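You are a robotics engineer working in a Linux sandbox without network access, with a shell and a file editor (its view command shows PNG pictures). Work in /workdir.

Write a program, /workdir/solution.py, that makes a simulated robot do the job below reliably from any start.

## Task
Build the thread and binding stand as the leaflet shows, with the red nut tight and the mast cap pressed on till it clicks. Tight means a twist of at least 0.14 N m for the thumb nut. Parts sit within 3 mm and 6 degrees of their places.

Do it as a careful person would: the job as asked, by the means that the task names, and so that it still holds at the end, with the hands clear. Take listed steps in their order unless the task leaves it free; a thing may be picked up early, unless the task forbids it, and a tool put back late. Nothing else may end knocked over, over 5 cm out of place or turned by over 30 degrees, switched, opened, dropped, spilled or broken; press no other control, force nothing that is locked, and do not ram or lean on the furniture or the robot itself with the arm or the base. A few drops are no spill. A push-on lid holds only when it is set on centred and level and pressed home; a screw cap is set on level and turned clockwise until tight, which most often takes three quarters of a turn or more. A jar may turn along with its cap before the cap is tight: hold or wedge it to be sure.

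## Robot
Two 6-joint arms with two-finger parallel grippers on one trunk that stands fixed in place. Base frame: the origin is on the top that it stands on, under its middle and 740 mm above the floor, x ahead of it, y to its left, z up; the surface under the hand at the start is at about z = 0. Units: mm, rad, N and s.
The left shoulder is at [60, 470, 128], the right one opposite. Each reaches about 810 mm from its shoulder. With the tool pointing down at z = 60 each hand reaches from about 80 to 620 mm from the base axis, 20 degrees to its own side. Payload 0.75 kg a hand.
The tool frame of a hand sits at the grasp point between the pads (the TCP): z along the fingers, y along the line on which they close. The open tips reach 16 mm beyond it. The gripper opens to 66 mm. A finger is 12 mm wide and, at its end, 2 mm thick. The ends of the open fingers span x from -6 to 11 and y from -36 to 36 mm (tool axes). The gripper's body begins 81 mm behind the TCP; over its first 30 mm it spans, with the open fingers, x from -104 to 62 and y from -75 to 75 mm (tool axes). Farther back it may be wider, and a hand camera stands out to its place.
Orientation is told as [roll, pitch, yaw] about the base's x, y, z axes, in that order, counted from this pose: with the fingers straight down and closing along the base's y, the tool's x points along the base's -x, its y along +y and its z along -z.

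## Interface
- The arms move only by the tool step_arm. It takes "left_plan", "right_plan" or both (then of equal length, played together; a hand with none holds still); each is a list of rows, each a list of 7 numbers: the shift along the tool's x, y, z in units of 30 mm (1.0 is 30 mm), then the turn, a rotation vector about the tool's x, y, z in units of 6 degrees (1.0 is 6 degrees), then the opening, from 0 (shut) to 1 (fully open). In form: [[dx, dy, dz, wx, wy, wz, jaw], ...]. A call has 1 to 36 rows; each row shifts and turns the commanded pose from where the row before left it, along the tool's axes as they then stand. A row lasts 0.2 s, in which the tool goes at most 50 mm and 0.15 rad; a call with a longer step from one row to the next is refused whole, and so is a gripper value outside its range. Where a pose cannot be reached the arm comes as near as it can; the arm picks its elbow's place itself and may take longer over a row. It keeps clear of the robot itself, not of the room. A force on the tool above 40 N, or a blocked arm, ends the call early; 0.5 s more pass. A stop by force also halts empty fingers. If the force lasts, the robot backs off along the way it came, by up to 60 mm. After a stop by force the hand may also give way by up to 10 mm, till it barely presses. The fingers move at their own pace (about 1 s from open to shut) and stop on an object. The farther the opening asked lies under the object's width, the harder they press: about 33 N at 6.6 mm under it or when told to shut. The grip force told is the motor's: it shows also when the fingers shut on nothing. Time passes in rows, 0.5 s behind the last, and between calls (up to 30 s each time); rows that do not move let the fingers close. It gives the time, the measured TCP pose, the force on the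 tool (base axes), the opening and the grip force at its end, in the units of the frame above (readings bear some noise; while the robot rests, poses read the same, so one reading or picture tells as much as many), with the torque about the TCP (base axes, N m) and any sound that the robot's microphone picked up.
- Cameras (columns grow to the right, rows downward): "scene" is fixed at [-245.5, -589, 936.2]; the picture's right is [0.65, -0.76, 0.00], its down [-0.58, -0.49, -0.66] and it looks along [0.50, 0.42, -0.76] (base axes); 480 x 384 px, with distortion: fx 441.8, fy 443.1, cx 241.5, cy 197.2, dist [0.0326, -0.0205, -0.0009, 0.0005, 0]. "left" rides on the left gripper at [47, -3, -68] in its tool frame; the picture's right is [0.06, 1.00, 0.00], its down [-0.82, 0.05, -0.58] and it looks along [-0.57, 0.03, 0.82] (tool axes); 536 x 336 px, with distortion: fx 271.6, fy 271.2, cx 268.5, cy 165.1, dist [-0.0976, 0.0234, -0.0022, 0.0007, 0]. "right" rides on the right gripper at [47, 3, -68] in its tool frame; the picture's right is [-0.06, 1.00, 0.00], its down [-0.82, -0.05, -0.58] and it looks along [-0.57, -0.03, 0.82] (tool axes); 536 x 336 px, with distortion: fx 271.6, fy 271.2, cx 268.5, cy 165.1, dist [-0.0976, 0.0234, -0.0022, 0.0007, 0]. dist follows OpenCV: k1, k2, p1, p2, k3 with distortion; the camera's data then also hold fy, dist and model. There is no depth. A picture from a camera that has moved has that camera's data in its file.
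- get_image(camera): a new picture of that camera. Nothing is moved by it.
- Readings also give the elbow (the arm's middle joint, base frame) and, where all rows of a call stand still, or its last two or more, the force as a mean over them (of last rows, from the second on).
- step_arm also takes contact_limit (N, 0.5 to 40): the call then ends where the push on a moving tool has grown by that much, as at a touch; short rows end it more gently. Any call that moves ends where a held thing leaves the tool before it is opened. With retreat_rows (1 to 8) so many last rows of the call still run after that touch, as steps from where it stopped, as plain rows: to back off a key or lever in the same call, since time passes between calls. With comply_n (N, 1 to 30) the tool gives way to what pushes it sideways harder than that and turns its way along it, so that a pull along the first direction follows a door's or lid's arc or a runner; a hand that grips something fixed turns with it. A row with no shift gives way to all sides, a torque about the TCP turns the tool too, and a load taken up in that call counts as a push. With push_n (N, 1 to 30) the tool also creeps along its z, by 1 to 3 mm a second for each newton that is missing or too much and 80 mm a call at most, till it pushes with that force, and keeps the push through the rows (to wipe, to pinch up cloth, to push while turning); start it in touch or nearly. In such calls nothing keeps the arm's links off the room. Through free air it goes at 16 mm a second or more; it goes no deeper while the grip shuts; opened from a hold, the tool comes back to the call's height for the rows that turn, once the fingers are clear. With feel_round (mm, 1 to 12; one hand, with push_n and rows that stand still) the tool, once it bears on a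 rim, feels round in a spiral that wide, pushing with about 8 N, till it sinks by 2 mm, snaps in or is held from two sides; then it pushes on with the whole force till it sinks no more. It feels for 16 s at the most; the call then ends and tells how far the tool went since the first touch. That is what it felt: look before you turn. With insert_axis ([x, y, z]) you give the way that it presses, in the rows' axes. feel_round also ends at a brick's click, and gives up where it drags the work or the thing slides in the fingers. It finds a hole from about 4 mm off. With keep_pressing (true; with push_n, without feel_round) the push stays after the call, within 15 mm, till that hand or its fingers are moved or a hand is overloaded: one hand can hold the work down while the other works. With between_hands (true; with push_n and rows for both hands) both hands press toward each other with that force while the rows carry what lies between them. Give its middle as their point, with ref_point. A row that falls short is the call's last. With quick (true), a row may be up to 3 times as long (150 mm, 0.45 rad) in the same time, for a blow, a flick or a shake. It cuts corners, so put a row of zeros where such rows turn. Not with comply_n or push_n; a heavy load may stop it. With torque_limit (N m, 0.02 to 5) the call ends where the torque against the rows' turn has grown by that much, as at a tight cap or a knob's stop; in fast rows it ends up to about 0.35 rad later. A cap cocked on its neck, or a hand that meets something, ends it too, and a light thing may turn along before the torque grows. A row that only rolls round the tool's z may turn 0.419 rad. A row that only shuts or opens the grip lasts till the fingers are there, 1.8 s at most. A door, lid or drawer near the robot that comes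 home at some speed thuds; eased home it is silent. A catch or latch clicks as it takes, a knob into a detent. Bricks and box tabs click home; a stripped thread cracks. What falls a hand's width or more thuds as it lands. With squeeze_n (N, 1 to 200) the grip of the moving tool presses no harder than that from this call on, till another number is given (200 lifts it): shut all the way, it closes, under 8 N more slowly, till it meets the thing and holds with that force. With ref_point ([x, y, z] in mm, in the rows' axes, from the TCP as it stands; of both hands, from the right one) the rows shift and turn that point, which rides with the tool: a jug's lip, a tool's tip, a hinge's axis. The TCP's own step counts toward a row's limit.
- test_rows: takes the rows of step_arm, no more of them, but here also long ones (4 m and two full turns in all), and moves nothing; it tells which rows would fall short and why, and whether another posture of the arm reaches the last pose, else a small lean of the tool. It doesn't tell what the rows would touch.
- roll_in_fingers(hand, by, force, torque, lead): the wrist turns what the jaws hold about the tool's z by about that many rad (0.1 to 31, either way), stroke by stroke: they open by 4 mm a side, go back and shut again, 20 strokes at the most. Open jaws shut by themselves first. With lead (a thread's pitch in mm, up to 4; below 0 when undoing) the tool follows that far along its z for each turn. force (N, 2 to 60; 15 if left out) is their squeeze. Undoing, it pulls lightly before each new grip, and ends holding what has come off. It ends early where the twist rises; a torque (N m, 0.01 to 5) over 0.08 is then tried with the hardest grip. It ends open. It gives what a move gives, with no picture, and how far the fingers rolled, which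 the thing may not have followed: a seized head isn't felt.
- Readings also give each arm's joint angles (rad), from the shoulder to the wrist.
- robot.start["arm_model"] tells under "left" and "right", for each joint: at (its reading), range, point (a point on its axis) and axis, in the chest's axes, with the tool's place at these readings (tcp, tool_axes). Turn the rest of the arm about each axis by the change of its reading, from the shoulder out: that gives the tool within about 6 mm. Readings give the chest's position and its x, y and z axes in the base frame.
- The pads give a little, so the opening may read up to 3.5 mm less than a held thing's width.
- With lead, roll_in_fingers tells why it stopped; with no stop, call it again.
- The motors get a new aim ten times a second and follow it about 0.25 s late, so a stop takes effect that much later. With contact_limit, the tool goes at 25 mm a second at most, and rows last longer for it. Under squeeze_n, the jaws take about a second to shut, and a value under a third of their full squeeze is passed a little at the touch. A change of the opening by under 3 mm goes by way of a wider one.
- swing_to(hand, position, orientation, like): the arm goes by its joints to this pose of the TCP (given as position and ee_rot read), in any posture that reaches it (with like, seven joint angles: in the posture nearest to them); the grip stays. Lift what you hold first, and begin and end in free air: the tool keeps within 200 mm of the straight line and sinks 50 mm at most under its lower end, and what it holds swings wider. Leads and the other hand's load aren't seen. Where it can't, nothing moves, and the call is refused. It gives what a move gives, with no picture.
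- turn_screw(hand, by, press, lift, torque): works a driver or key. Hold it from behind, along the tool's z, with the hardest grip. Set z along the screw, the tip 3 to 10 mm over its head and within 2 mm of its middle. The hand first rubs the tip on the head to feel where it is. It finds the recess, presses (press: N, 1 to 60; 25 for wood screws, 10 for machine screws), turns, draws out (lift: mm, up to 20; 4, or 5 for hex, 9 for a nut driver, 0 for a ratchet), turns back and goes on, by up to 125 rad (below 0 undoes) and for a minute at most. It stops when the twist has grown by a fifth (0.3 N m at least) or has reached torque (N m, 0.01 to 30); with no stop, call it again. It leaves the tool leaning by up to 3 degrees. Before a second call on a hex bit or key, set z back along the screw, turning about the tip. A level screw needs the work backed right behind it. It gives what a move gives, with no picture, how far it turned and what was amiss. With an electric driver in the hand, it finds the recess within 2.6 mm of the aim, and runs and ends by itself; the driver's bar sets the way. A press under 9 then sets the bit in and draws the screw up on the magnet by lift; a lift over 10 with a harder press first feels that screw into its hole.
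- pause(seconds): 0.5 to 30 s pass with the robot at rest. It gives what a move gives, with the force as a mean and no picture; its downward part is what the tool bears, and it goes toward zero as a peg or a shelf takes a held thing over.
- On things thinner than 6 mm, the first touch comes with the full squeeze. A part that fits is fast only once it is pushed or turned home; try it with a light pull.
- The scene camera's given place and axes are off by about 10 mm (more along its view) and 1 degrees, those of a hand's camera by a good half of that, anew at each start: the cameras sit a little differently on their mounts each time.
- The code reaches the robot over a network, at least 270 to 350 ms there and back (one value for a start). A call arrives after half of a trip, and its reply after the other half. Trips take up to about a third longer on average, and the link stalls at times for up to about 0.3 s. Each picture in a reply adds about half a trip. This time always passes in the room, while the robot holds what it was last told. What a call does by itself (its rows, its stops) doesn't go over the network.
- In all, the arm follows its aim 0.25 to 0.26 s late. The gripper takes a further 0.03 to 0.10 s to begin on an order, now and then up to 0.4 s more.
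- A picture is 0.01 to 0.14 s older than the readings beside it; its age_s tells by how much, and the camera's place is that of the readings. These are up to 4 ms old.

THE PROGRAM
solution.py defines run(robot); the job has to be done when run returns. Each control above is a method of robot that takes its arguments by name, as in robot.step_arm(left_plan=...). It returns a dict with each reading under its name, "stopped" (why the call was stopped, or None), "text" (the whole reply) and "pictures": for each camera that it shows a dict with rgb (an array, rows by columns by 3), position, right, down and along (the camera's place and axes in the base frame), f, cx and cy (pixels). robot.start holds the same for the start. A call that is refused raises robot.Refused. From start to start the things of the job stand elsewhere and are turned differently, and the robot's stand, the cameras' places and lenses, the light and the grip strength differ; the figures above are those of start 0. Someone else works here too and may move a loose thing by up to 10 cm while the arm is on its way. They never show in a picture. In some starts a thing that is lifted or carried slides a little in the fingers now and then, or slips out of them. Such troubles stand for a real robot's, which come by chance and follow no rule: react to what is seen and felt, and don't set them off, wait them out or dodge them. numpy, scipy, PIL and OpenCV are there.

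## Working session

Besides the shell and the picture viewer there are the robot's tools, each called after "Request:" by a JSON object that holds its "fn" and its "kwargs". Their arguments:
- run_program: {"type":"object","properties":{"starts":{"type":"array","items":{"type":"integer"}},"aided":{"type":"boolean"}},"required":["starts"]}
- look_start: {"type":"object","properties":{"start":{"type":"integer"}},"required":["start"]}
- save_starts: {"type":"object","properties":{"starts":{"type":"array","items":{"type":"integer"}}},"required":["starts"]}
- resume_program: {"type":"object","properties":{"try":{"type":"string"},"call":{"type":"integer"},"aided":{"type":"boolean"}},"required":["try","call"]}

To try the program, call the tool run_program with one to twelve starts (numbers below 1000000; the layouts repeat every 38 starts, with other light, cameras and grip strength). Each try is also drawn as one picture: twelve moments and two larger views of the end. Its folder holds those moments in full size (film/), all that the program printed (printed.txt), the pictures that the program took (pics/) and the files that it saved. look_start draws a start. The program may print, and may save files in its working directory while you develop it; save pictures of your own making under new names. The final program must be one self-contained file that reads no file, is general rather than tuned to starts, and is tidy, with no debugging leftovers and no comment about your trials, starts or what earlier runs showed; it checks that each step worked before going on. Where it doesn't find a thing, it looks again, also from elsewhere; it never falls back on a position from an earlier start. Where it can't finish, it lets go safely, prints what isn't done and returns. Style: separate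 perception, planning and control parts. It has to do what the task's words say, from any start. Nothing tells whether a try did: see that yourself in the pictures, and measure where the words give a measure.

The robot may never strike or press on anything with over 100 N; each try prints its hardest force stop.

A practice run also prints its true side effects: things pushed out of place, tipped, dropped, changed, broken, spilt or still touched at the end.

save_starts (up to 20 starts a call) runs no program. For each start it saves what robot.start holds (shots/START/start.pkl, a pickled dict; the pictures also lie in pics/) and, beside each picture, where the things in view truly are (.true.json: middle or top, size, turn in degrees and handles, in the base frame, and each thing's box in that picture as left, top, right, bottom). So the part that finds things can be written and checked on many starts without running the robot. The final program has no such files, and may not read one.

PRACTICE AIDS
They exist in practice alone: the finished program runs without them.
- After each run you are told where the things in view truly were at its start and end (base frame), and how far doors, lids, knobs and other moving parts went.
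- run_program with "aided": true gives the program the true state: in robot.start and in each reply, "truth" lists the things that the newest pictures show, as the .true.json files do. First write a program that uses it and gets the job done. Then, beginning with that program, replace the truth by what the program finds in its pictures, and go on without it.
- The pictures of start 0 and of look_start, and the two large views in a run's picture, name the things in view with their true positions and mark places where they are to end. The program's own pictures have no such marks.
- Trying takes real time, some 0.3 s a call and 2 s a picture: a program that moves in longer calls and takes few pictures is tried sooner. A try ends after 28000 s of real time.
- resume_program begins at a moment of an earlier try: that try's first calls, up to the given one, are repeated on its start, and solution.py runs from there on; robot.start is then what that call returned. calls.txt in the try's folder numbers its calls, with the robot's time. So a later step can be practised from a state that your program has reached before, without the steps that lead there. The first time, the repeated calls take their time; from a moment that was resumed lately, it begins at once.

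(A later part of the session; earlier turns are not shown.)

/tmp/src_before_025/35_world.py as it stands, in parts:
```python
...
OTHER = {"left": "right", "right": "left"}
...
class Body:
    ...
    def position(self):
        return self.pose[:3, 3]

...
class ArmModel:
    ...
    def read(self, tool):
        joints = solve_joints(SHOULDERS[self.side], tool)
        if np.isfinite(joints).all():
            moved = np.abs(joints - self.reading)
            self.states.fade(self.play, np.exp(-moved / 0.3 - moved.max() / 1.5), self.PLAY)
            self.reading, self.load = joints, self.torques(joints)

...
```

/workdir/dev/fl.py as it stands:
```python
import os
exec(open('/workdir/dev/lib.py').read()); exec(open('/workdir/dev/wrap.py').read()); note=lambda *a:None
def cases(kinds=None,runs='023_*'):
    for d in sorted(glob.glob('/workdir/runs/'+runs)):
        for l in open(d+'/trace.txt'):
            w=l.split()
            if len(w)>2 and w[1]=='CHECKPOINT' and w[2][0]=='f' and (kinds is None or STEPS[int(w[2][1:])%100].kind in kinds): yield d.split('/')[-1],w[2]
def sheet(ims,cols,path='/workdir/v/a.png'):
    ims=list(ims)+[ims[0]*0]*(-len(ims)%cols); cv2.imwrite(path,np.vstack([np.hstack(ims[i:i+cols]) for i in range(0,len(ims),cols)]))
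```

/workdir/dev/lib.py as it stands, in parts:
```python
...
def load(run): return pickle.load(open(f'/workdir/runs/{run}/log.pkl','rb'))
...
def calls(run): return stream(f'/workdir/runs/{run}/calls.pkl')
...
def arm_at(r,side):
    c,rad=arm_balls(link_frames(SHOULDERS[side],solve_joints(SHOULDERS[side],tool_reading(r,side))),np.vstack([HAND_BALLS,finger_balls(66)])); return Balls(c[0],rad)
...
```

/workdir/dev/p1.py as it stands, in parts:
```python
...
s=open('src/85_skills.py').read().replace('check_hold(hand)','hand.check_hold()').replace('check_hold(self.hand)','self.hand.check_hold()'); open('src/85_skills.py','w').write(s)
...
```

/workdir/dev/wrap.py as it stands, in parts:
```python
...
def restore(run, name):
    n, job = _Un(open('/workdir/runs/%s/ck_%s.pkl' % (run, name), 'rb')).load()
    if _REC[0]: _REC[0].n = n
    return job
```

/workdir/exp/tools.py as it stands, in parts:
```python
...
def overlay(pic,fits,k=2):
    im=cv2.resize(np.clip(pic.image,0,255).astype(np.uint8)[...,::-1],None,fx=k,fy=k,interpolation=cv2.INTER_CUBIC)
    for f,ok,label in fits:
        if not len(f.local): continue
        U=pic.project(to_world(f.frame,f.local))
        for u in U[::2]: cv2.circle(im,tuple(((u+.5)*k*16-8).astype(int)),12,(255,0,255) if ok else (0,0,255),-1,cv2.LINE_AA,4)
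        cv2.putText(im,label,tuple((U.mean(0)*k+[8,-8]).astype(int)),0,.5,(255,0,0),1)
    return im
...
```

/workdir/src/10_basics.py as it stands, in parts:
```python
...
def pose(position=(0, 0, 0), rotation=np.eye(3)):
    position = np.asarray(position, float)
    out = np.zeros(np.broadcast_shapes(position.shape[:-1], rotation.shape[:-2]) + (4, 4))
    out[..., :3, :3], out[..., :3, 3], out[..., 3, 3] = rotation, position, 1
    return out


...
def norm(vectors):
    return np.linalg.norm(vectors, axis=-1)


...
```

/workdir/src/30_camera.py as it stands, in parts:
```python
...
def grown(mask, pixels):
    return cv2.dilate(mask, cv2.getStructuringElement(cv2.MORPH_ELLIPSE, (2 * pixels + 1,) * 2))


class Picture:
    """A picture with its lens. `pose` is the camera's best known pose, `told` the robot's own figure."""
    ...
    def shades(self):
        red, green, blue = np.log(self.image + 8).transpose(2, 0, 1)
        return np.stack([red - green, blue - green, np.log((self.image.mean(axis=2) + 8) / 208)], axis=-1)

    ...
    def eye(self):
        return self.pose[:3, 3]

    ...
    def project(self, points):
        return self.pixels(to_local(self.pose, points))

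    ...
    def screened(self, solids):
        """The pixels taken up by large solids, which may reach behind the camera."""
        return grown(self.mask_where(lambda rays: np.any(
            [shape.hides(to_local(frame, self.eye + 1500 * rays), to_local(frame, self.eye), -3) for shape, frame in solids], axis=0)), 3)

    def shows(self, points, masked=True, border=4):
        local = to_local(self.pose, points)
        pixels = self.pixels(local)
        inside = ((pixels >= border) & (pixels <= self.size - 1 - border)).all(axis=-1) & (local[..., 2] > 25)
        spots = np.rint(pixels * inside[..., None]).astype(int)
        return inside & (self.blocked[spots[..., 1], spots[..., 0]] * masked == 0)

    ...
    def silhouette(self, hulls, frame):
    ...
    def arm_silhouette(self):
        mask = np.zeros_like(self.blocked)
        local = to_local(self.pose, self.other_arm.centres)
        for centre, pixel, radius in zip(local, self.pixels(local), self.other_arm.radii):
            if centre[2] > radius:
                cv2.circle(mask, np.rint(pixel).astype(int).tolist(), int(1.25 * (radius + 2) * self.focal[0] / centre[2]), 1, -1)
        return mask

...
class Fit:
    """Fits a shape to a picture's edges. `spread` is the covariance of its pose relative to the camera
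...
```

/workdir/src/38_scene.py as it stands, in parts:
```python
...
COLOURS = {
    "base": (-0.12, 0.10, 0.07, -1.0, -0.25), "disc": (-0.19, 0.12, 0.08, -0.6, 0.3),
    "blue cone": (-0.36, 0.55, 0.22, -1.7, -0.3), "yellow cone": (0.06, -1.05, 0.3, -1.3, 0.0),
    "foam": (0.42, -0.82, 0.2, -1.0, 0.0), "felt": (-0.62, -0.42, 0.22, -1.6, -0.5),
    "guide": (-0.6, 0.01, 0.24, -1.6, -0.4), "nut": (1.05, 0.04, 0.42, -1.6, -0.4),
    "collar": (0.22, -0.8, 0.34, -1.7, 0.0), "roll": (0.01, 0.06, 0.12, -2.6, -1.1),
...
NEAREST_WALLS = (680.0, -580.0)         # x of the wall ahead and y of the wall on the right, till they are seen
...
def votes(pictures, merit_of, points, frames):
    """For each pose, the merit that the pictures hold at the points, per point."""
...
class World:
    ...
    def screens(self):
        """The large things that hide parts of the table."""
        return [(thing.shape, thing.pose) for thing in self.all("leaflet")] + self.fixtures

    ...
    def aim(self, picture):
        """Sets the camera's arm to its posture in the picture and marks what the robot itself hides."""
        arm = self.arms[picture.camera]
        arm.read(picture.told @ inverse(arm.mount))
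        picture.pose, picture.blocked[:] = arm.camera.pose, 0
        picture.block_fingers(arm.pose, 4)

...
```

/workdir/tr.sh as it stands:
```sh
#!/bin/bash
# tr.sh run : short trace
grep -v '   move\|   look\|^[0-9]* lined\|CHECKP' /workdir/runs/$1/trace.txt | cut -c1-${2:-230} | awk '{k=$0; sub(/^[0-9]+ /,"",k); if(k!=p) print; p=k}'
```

Request:
{"fn": "run_program", "kwargs": {"starts": [41,48]}}

```text
start 41: the program ran to its end; ended at 917 s after 444 calls; force stops 0; side effects: none; picture: runs/026_start41/film.png
truly, at the start (base frame, mm): spool pin middle [450.0, -39.0, 56.0], turned -87.0 degrees; cone plate middle [323.0, 114.0, 8.0], turned -87.0 degrees; foam ring middle [220.0, 273.0, 5.0], turned 176.0 degrees; cone holder middle [190.0, -460.0, 21.0], turned -42.0 degrees; blue thread cone middle [344.0, 299.0, 60.0], turned -100.0 degrees; spool pin middle [452.0, -87.0, 56.0], turned -87.0 degrees; cone plate middle [451.0, 160.0, 8.0], turned -104.0 degrees; foam ring middle [203.0, -49.0, 5.0], turned 122.0 degrees; cone holder middle [523.0, -240.0, 21.0], turned -92.0 degrees; yellow thread cone middle [566.0, 78.0, 60.0], turned 160.0 degrees; felt brake ring middle [456.0, -705.0, 4.0], turned 139.0 degrees; reel disc middle [303.0, -440.0, 8.0], turned -88.0 degrees; reel disc middle [485.0, -465.0, 8.0], turned -88.0 degrees; small binding roll middle [329.0, -660.0, 11.0], turned 46.0 degrees; brass collar middle [491.0, -574.0, 6.0], turned -129.0 degrees; square mast middle [447.0, 9.0, 129.0], turned -87.0 degrees
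truly, at the end (base frame, mm): cone plate middle [340.0, -127.0, 40.0], turned -100.0 degrees; foam ring middle [340.0, -128.0, 40.0], turned 86.0 degrees; blue thread cone middle [339.0, -2.0, 105.0], turned -131.0 degrees; cone plate middle [340.0, -3.0, 40.0], turned -119.0 degrees; foam ring middle [340.0, -4.0, 40.0], turned 136.0 degrees; yellow thread cone middle [340.0, -127.0, 105.0], turned 145.0 degrees; felt brake ring middle [456.0, -705.0, 4.0], turned 139.0 degrees; reel disc middle [303.0, -440.0, 8.0], turned -88.0 degrees; reel disc middle [485.0, -465.0, 8.0], turned -88.0 degrees; small binding roll middle [329.0, -660.0, 11.0], turned 46.0 degrees; brass collar middle [491.0, -574.0, 6.0], turned -129.0 degrees; square mast middle [447.0, 9.0, 129.0], turned -87.0 degrees; thumb nut middle [329.0, -557.0, 8.0], turned -94.0 degrees; mast cap middle [106.0, -212.0, 8.0], turned 60.0 degrees; stand foot middle [340.0, -148.0, 49.0], turned -90.0 degrees; pin block middle [450.0, -39.0, 19.0], turned -87.0 degrees
crash Setback('the felt is out of reach')

start 48: the program ran to its end; ended at 983 s after 297 calls; force stops 0; side effects: none; picture: runs/026_start48/film.png
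truly, at the start (base frame, mm): spool pin middle [460.0, 39.0, 56.0], turned -59.0 degrees; cone plate middle [163.0, 213.0, 8.0], turned -9.0 degrees; foam ring middle [144.0, 17.0, 5.0], turned -117.0 degrees; cone holder middle [159.0, -164.0, 21.0], turned 98.0 degrees; blue thread cone middle [350.0, 243.0, 60.0], turned 118.0 degrees; spool pin middle [484.0, -2.0, 56.0], turned -59.0 degrees; cone plate middle [517.0, 222.0, 8.0], turned 119.0 degrees; foam ring middle [104.0, -93.0, 5.0], turned 106.0 degrees; cone holder middle [488.0, -94.0, 21.0], turned -145.0 degrees; yellow thread cone middle [332.0, 373.0, 60.0], turned -20.0 degrees; reel disc middle [217.0, -419.0, 8.0], turned -86.0 degrees; reel disc middle [434.0, -286.0, 8.0], turned -87.0 degrees; small binding roll middle [-6.0, -236.0, 11.0], turned -150.0 degrees; brass collar middle [182.0, -246.0, 6.0], turned 32.0 degrees; square mast middle [435.0, 80.0, 129.0], turned -59.0 degrees; guide arm middle [442.0, -159.0, 6.0], turned 10.0 degrees
truly, at the end (base frame, mm): spool pin middle [290.0, 47.0, 65.0], turned -55.0 degrees; cone plate middle [163.0, 213.0, 8.0], turned -9.0 degrees; foam ring middle [144.0, 17.0, 5.0], turned -117.0 degrees; cone holder middle [159.0, -164.0, 21.0], turned 98.0 degrees; blue thread cone middle [350.0, 243.0, 60.0], turned 118.0 degrees; spool pin middle [486.0, -8.0, 56.0], turned -56.0 degrees; cone plate middle [517.0, 222.0, 8.0], turned 119.0 degrees; foam ring middle [104.0, -93.0, 5.0], turned 106.0 degrees; cone holder middle [488.0, -94.0, 21.0], turned -145.0 degrees; yellow thread cone middle [332.0, 373.0, 60.0], turned -20.0 degrees; felt brake ring middle [463.0, -442.0, 4.0], turned -142.0 degrees; reel disc middle [217.0, -419.0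, 8.0], turned -86.0 degrees; reel disc middle [434.0, -286.0, 8.0], turned -87.0 degrees; small binding roll middle [-6.0, -236.0, 11.0], turned -150.0 degrees; brass collar middle [182.0, -246.0, 6.0], turned 32.0 degrees; square mast middle [432.0, 72.0, 129.0], turned -56.0 degrees
crash Dropped('the pin is not in the fingers')
```

```bash
cd /workdir; grep -h 'start ' runs/026_start41/trace.txt | cut -c1-600; echo; grep -v '   move' runs/026_start48/trace.txt | sed -n '1,45p' | cut -c1-220; ./tr.sh 026_start48 160 | tail -42
```

```text
0 start 29
42 start 29 [np.float64(800.0), -580.0] [('rack', [np.float64(10.8)]), ('leaflet', [0.0]), ('pin', [np.float64(5.4), np.float64(4.5)]), ('plate', [np.float64(29.7), np.float64(27.2)]), ('foam', [np.float64(33.5), np.float64(19.2)]), ('holder', [np.float64(11.9), np.float64(11.0)]), ('blue cone', [np.float64(22.0)]), ('yellow cone', [np.float64(10.5)]), ('felt', [np.float64(5.6)]), ('disc', [np.float64(13.6), np.float64(11.8)]), ('roll', [np.float64(6.8)]), ('collar', [np.float64(6.0)]), ('nut', [np.float64(11.1)]), ('mast', [np.float64(3.1)]), ('guide', [np.float64(18.2)]), ('cap', [np.float64

0 start 20
42 CHECKPOINT 0 cpu 51.778
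42 start 20 [np.float64(748.0), np.float64(-796.0)] [('rack', [4.0]), ('leaflet', [0.0]), ('pin', [np.float64(3.1), np.float64(1.8)]), ('plate', [np.float64(21.2), np.float64(19.9)]), ('foam', [np.float64(32.6), np.float
42 ===== 0 pin
42 carry right -2.317 [453.41  33.75   6.  ] 57.923 29.845 False
46    look right 2 failed ['rack', 'rack', 'pin', 'mast'] []
48    look right 1 failed ['rack', 'pin', 'mast'] []
52    look right 2 failed ['rack', 'plate', 'mast'] [] pin [24.12 -0.33 51.56] [-28.48   0.23]
54    look right 4 failed ['rack', 'pin'] [] pin [24.11 -0.3  51.51] [-28.63   0.16]
57    look left 14 failed ['rack', 'mast'] [] pin [24.76 -0.3  50.04] [-28.35   0.17]
57 lined [-0.33 -1.99 13.31] [-0.37 -0.07] 1
59    look left 11 failed ['base', 'rack', 'holder', 'mast'] [] pin [24.71 -0.12 50.58] [-28.45   0.24]
59 lined [-0.74 -2.04 10.78] [-0.24  0.25] 1
68    look left 14 failed ['rack', 'mast'] [] pin [25.04 -0.3  51.14] [-29.19   0.49]
68 down pin [ 1.28  1.73 15.56] [0.07 0.18] 10.2
71    look left 14 failed ['rack', 'mast'] []
71 placed pin 1 True [-0.08  0.07 15.02] [-0.19  0.13]
71 CHECKPOINT 1 cpu 64.807
71 ===== 1 pin
71 carry right -3.063 [422.24  70.82   6.  ] 57.659 39.794 False
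75    look right 2 failed ['rack', 'rack', 'pin', 'pin', 'mast'] []
75 SETBACK the pin is not where it was
87 stray pin [422.24  70.82   6.  ] (np.True_, array([623.7 ,   5.76,   4.  ]), array([ 1.  , -0.01, -0.  ]))
99 stray pin [330. 120.   0.] (np.False_, array([351.76,   8.91,   4.03]), array([-0.02, -1.  ,  0.  ]))
109 stray pin [351.76   8.91   4.03] (np.False_, array([355.98, -69.81,   3.99]), array([-0.03, -1.  ,  0.  ]))
121 stray pin [355.98 -69.81   3.99] (np.False_, array([ 345.32, -122.82,   21.37]), array([-0.01, -1.  , -0.  ]))
131 stray pin [550. 120.   0.] (np.True_, array([616.18,   7.17,   3.98]), array([ 1.  , -0.02, -0.  ]))
143 stray pin [ 330. -120.    0.] (np.True_, array([497.07,   8.24,  50.04]), array([-0.01,  0.  ,  1.  ]))
155 stray pin [497.07   8.24  50.04] (np.False_, array([542.11,  95.  ,   3.97]), array([1.  , 0.08, 0.  ]))
163 stray pin [542.11  95.     3.97] (np.True_, array([635.3 ,   6.77,   3.97]), array([ 1.  , -0.01,  0.  ]))
173 stray pin [ 550. -120.    0.] (np.True_, array([569.2 ,  -0.93,  67.93]), array([ 0.49, -0.02,  0.87]))
184 stray pin [330. 360.   0.] (np.False_, array([254.07, 567.73,   3.99]), array([ 1.  , -0.02, -0.  ]))
192 stray pin [254.07 567.73   3.99] (np.True_, array([298.55, 596.17,   3.96]), array([ 1.  , -0.02,  0.  ]))
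192 carry left -2.984 [248.55 596.93   3.95] 55.203 44.768 False
197    look left 0 failed ['pin', 'pin'] []
197 SETBACK the pin is not where it was
205 stray pin [248.55 596.93   3.95] (np.True_, array([257.07, 583.96,   4.06]), array([ 1.  , -0.01, -0.  ]))
205 carry left -2.918 [207.07 584.64   4.07] 55.203 44.768 False
210    look left 0 failed ['pin', 'pin'] []
210 SETBACK the pin is not where it was
218 stray pin [207.07 584.64   4.07] (np.True_, array([248.97, 582.18,   4.04]), array([ 1.  , -0.01, -0.  ]))
218 carry left -2.908 [198.97 582.5    4.05] 55.203 44.768 False
223    look left 1 failed [] []
225    look left 1 failed [] []
234 SETBACK the pin is not in the fingers
205 carry left -2.918 [207.07 584.64   4.07] 55.203 44.768 False
210 SETBACK the pin is not where it was
218 stray pin [207.07 584.64   4.07] (np.True_, array([248.97, 582.18,   4.04]), array([ 1.  , -0.01, -0.  ]))
218 carry left -2.908 [198.97 582.5    4.05] 55.203 44.768 False
234 SETBACK the pin is not in the fingers
242 stray pin [195.28 580.06  26.81] (np.True_, array([216.74, 588.13,   4.  ]), array([ 1.  , -0.01, -0.  ]))
242 carry left -2.889 [166.74 588.72   4.  ] 55.203 44.768 False
247 SETBACK the pin is not where it was
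255 stray pin [166.74 588.72   4.  ] (np.True_, array([209.76, 587.98,   3.98]), array([ 1.  , -0.01, -0.  ]))
255 carry left -2.886 [159.77 588.64   3.99] 55.203 44.768 False
260 SETBACK the pin is not where it was
268 stray pin [159.77 588.64   3.99] (np.True_, array([190.51, 600.79,   4.  ]), array([ 1.  , -0.02, -0.  ]))
268 carry left -2.89 [140.52 601.54   4.01] 55.203 44.768 False
273 SETBACK the pin is not where it was
281 stray pin [140.52 601.54   4.01] (np.True_, array([168.14, 590.06,   3.99]), array([ 1.  , -0.01,  0.  ]))
281 carry left -2.88 [118.14 590.53   3.98] 55.203 44.768 False
297 SETBACK the pin is not in the fingers
297 CRASH Traceback (most recent call last):
  File "solution.py", line 2733, in run
    note('=====',i,STEPS[i].kind); job.carry_out(STEPS[i]); job.done=i+1; checkpoint(job,str(job.done))
                                   ~~~~~~~~~~~~~^^^^^^^^^^
  File "solution.py", line 2636, in carry_out
    raise trouble
  File "solution.py", line 2630, in carry_out
    return self.mount(step)
           ~~~~~~~~~~^^^^^^
  File "solution.py", line 2594, in mount
    hand = next((hand for hand in self.hands.values() if hand.held), None) or self.fetch(seat)
                                                                              ~~~~~~~~~~^^^^^^
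  File "solution.py", line 2582, in fetch
    take(hand, carry.thing, carry.grip)
    ~~~~^^^^^^^^^^^^^^^^^^^^^^^^^^^^^^^
  File "solution.py", line 2197, in take
    hand.check_hold()
    ~~~~~~~~~~~~~~~^^
  File "solution.py", line 1978, in check_hold
    self.lose()
    ~~~~~~~~~^^
  File "solution.py", line 1974, in lose
    raise Dropped(f"the {thing.kind} is not in the fingers")
sol.Dropped: the pin is not in the fingers
```

```bash
cd /workdir; export OMP_NUM_THREADS=1 OPENBLAS_NUM_THREADS=1; cat dev/sv.py | head -30; ls runs/*/ck_0.pkl | cut -d/ -f2 | tr '\n' ' '; cat > dev/sl.py <<'E'
exec(open('/workdir/dev/fl.py').read())
def surveyed(run):
    """world after the survey, with the survey's pictures aimed"""
    job=restore(run,'0'); w=job.world; pics=[]
    for n,nm,k,r in calls(run):
        if n>42: break
        if 'left_opening' in r and 'right_opening' in r and nm!='get_image': last=r
        if nm=='get_image':
            h=k['camera']; pics.append(Picture(h,r['pictures'][h],last[h+'_opening'],arm_at(last,OTHER[h])))
    return w,pics
E
cat > /tmp/t2.py <<'E'
exec(open('/workdir/dev/sl.py').read())
ims=[]
w,pics=surveyed('026_start48'); P=np.array([470,45,100.])
for p in pics: w.aim(p)
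for p in sorted([p for p in pics if p.shows(P)],key=lambda p:norm(p.eye-P))[:4]:
    ims.append(overlay(p,[(Fit(p,t.shape,t.pose,np.eye(6)),0,'') for t in w.things if t.kind in ('rack','mast','pin')],1))
w,pics=surveyed('026_start41'); P=np.array([400,-760,0.])
for p in pics: w.aim(p)
for p in sorted([p for p in pics if p.camera=='right'],key=lambda p:-p.shows(np.linspace((0,-780,0),(700,-780,0),20)).sum())[:4]:
    im=overlay(p,[],1)
    for y in (-600,-700,-800,-900):
        L=np.linspace((0,y,0),(800,y,0),9)
        for u in p.project(L)[p.shows(L)]: cv2.putText(im,str(-y//100),tuple(u.astype(int)),0,.3,(0,0,255))
    ims.append(im)
sheet(ims,4)
E
python /tmp/t2.py
```

```text
# sv.py run... : replays surveys, caches world and pictures
exec(open('/workdir/dev/lib.py').read()); note=lambda *a:None
for run in sys.argv[1:]:
    log=survey_log(run); w=World(log[0]); P=pics_of(log[1:])[-22:]
    for first in (0,1):
        for jaw in sorted(set(SURVEY_JAWS),reverse=True): w.calibrate_fingers([p for p,u in zip(P[first::2],SURVEY_JAWS) if u==jaw])
    for find,least in ((w.find_leaflet,1.2),(w.find_rack,2.2)):
        for p in P: w.absorb(p)
        for p in P: w.aim(p)
        find(P); w.things=[t for t in w.things if t.evidence>least or t.kind not in COLOURS]
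    for p in P: p.fits=[]; p.structure=None; p.image=p.image.clip(0,255).astype(np.uint8); p.shades=p.shades.astype(np.float16)
    pickle.dump((w,P),open(f'/tmp/sv_{run}.pkl','wb')); print(run,len(P),len(w.things),flush=True)
017_start0 017_start1 018_start0 018_start1 018_start2 018_start3 019_start0 019_start1 019_start13 019_start3 019_start4 019_start5 019_start7 019_start9 020_start13 020_start4 020_start5 020_start6 020_start7 021_start0 021_start1 021_start11 021_start15 021_start19 021_start2 021_start21 021_start28 021_start29 021_start3 021_start34 021_start7 022_start1 022_start19 022_start2 022_start21 022_start29 022_start7 023_start0 023_start11 023_start12 023_start16 023_start17 023_start18 023_start22 023_start28 023_start3 023_start5 023_start6 023_start8 024_start10 024_start13 024_start2 024_start23 024_start25 024_start26 024_start31 024_start32 024_start33 024_start35 024_start36 024_start4 026_start41 026_start48 
```

View /workdir/v/a.png

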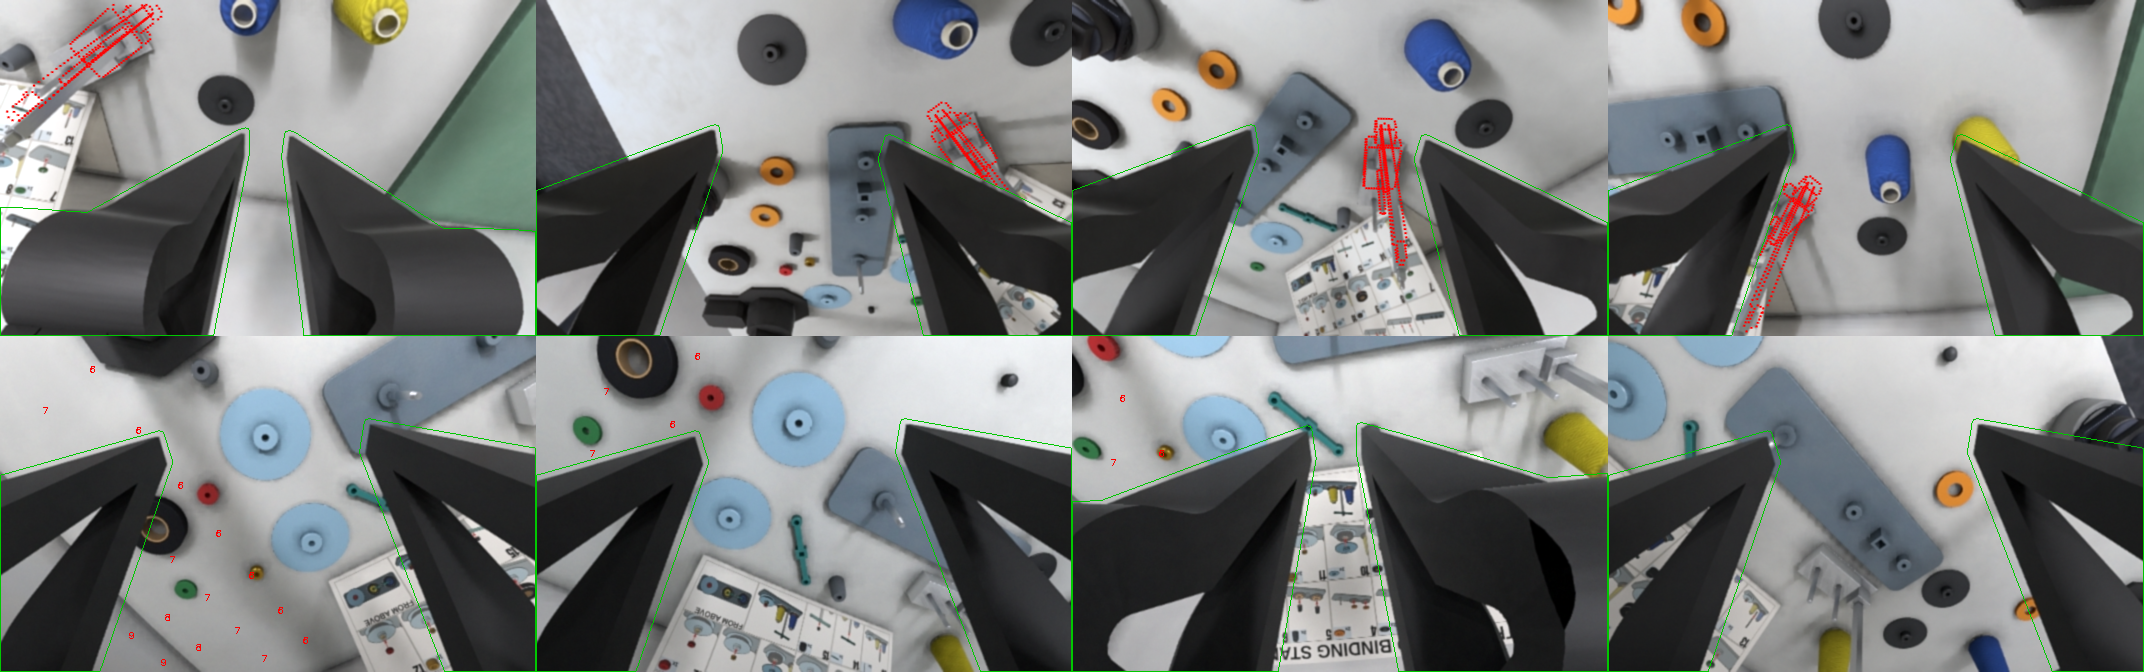

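```bash
cd /workdir; export OMP_NUM_THREADS=1 OPENBLAS_NUM_THREADS=1; cat > /tmp/t3.py <<'E'
exec(open('/workdir/dev/sl.py').read())
runs=sorted(glob.glob('/workdir/runs/02[1346]_*/ck_0.pkl'))
import pickle
out={}
for r in runs[int(sys.argv[1])::2]:
    run=r.split('/')[-2]
    w,pics=surveyed(run); merit_of={}
    for p in pics:
        w.aim(p); free=(p.blocked|p.arm_silhouette()|p.screened(w.screens()))==0
        for t in w.things:
            if t.kind!='leaflet': free&=grown(p.silhouette(t.shape.hulls,t.pose),2)==0
        ridge = cv2.morphologyEx(np.maximum(p.shades[..., 2], -0.6), cv2.MORPH_BLACKHAT, np.ones((21, 21), np.uint8))
        merit_of[p] = np.clip(ridge * 10 - 0.5, -0.5, 1) * free
    res=[]
    for axis, span in enumerate(((-600, 600), (0, 700))):
        outward = np.sign(NEAREST_WALLS[axis]); places = NEAREST_WALLS[axis] + outward * np.arange(-30, 450, 4)
        line = np.outer(np.linspace(*span, 40), np.eye(3)[1 - axis])
        res.append((places,votes(pics, merit_of, line, pose(np.outer(places, np.eye(3)[axis])))))
    T=[t for t in w.things if t.kind in COLOURS and t.kind!='base' and t.evidence>2]
    out[run]=(res,w.walls,max(t.position[0]+t.shape.high[0] for t in T),min(t.position[1]-t.shape.high[0] for t in T))
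pickle.dump(out,open('/tmp/walls%s.pkl'%sys.argv[1],'wb'))
E
python /tmp/t3.py 0 & python /tmp/t3.py 1; wait; python - <<'E'
import pickle,numpy as np,cv2
o={**pickle.load(open('/tmp/walls0.pkl','rb')),**pickle.load(open('/tmp/walls1.pkl','rb'))}
for run in sorted(o):
    res,walls,mx,my=o[run]
    print(run[2:].replace('_start',':'),*[' | wall %d best %d %.2f thing %d'%(walls[a],res[a][0][res[a][1].argmax()],res[a][1].max(),(mx,my)[a]) for a in (0,1)])
E
```

```text
1:0  | wall 752 best 750 2.17 thing 511  | wall -748 best -742 1.85 thing -610
1:1  | wall 796 best 790 2.32 thing 565  | wall -692 best -686 2.38 thing -630
1:11  | wall 744 best 738 2.00 thing 589  | wall -740 best -734 2.30 thing -635
1:15  | wall 764 best 754 1.96 thing 573  | wall -736 best -730 1.70 thing -584
1:19  | wall 792 best 798 2.10 thing 641  | wall -740 best -734 1.82 thing -603
1:2  | wall 760 best 758 2.17 thing 541  | wall -640 best -634 2.72 thing -510
1:21  | wall 796 best 794 2.01 thing 653  | wall -688 best -682 2.57 thing -524
1:28  | wall 804 best 798 1.91 thing 630  | wall -732 best -734 2.13 thing -631
1:29  | wall 808 best 802 1.90 thing 645  | wall -788 best -782 0.76 thing -651
1:3  | wall 796 best 790 1.64 thing 594  | wall -844 best -838 0.62 thing -728
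1:34  | wall 700 best 694 2.05 thing 502  | wall -796 best -790 1.70 thing -658
1:7  | wall 800 best 794 1.85 thing 674  | wall -696 best -690 2.78 thing -557
3:0  | wall 752 best 746 2.14 thing 511  | wall -740 best -734 1.88 thing -609
3:11  | wall 748 best 734 2.04 thing 589  | wall -748 best -742 2.28 thing -635
3:12  | wall 800 best 794 1.77 thing 586  | wall -736 best -730 2.28 thing -550
3:16  | wall 760 best 750 1.93 thing 520  | wall -736 best -730 1.85 thing -614
3:17  | wall 816 best 814 1.87 thing 586  | wall -688 best -682 2.38 thing -595
3:18  | wall 792 best 786 2.08 thing 554  | wall -792 best -786 1.83 thing -597
3:22  | wall 788 best 790 1.76 thing 584  | wall -792 best -786 0.77 thing -652
3:28  | wall 808 best 806 1.95 thing 631  | wall -732 best -726 2.18 thing -632
3:3  | wall 800 best 790 1.81 thing 593  | wall -844 best -838 0.63 thing -728
3:5  | wall 804 best 802 1.84 thing 553  | wall -744 best -738 2.00 thing -647
3:6  | wall 800 best 794 2.21 thing 596  | wall -784 best -778 2.02 thing -580
3:8  | wall 796 best 790 1.91 thing 530  | wall -692 best -686 2.12 thing -594
4:10  | wall 752 best 746 1.96 thing 559  | wall -796 best -790 1.64 thing -497
4:13  | wall 812 best 810 2.11 thing 688  | wall -588 best -582 2.66 thing -456
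4:2  | wall 752 best 746 2.16 thing 539  | wall -640 best -634 2.72 thing -510
4:23  | wall 788 best 790 1.81 thing 641  | wall -744 best -738 2.57 thing -560
4:25  | wall 760 best 754 2.03 thing 550  | wall -740 best -734 2.00 thing -566
4:26  | wall 796 best 790 2.06 thing 593  | wall -688 best -682 2.60 thing -535
4:31  | wall 812 best 806 2.10 thing 552  | wall -684 best -678 2.30 thing -534
4:32  | wall 776 best 770 2.22 thing 562  | wall -644 best -638 2.24 thing -513
4:33  | wall 792 best 786 1.92 thing 645  | wall -740 best -734 2.05 thing -551
4:35  | wall 808 best 802 2.04 thing 657  | wall -688 best -682 2.68 thing -508
4:36  | wall 764 best 758 2.05 thing 546  | wall -740 best -734 2.18 thing -618
4:4  | wall 804 best 798 1.84 thing 585  | wall -736 best -730 2.29 thing -612
6:41  | wall 800 best 794 1.71 thing 602  | wall -580 best -838 0.35 thing -729
6:48  | wall 748 best 742 1.95 thing 560  | wall -796 best -790 0.92 thing -495
```

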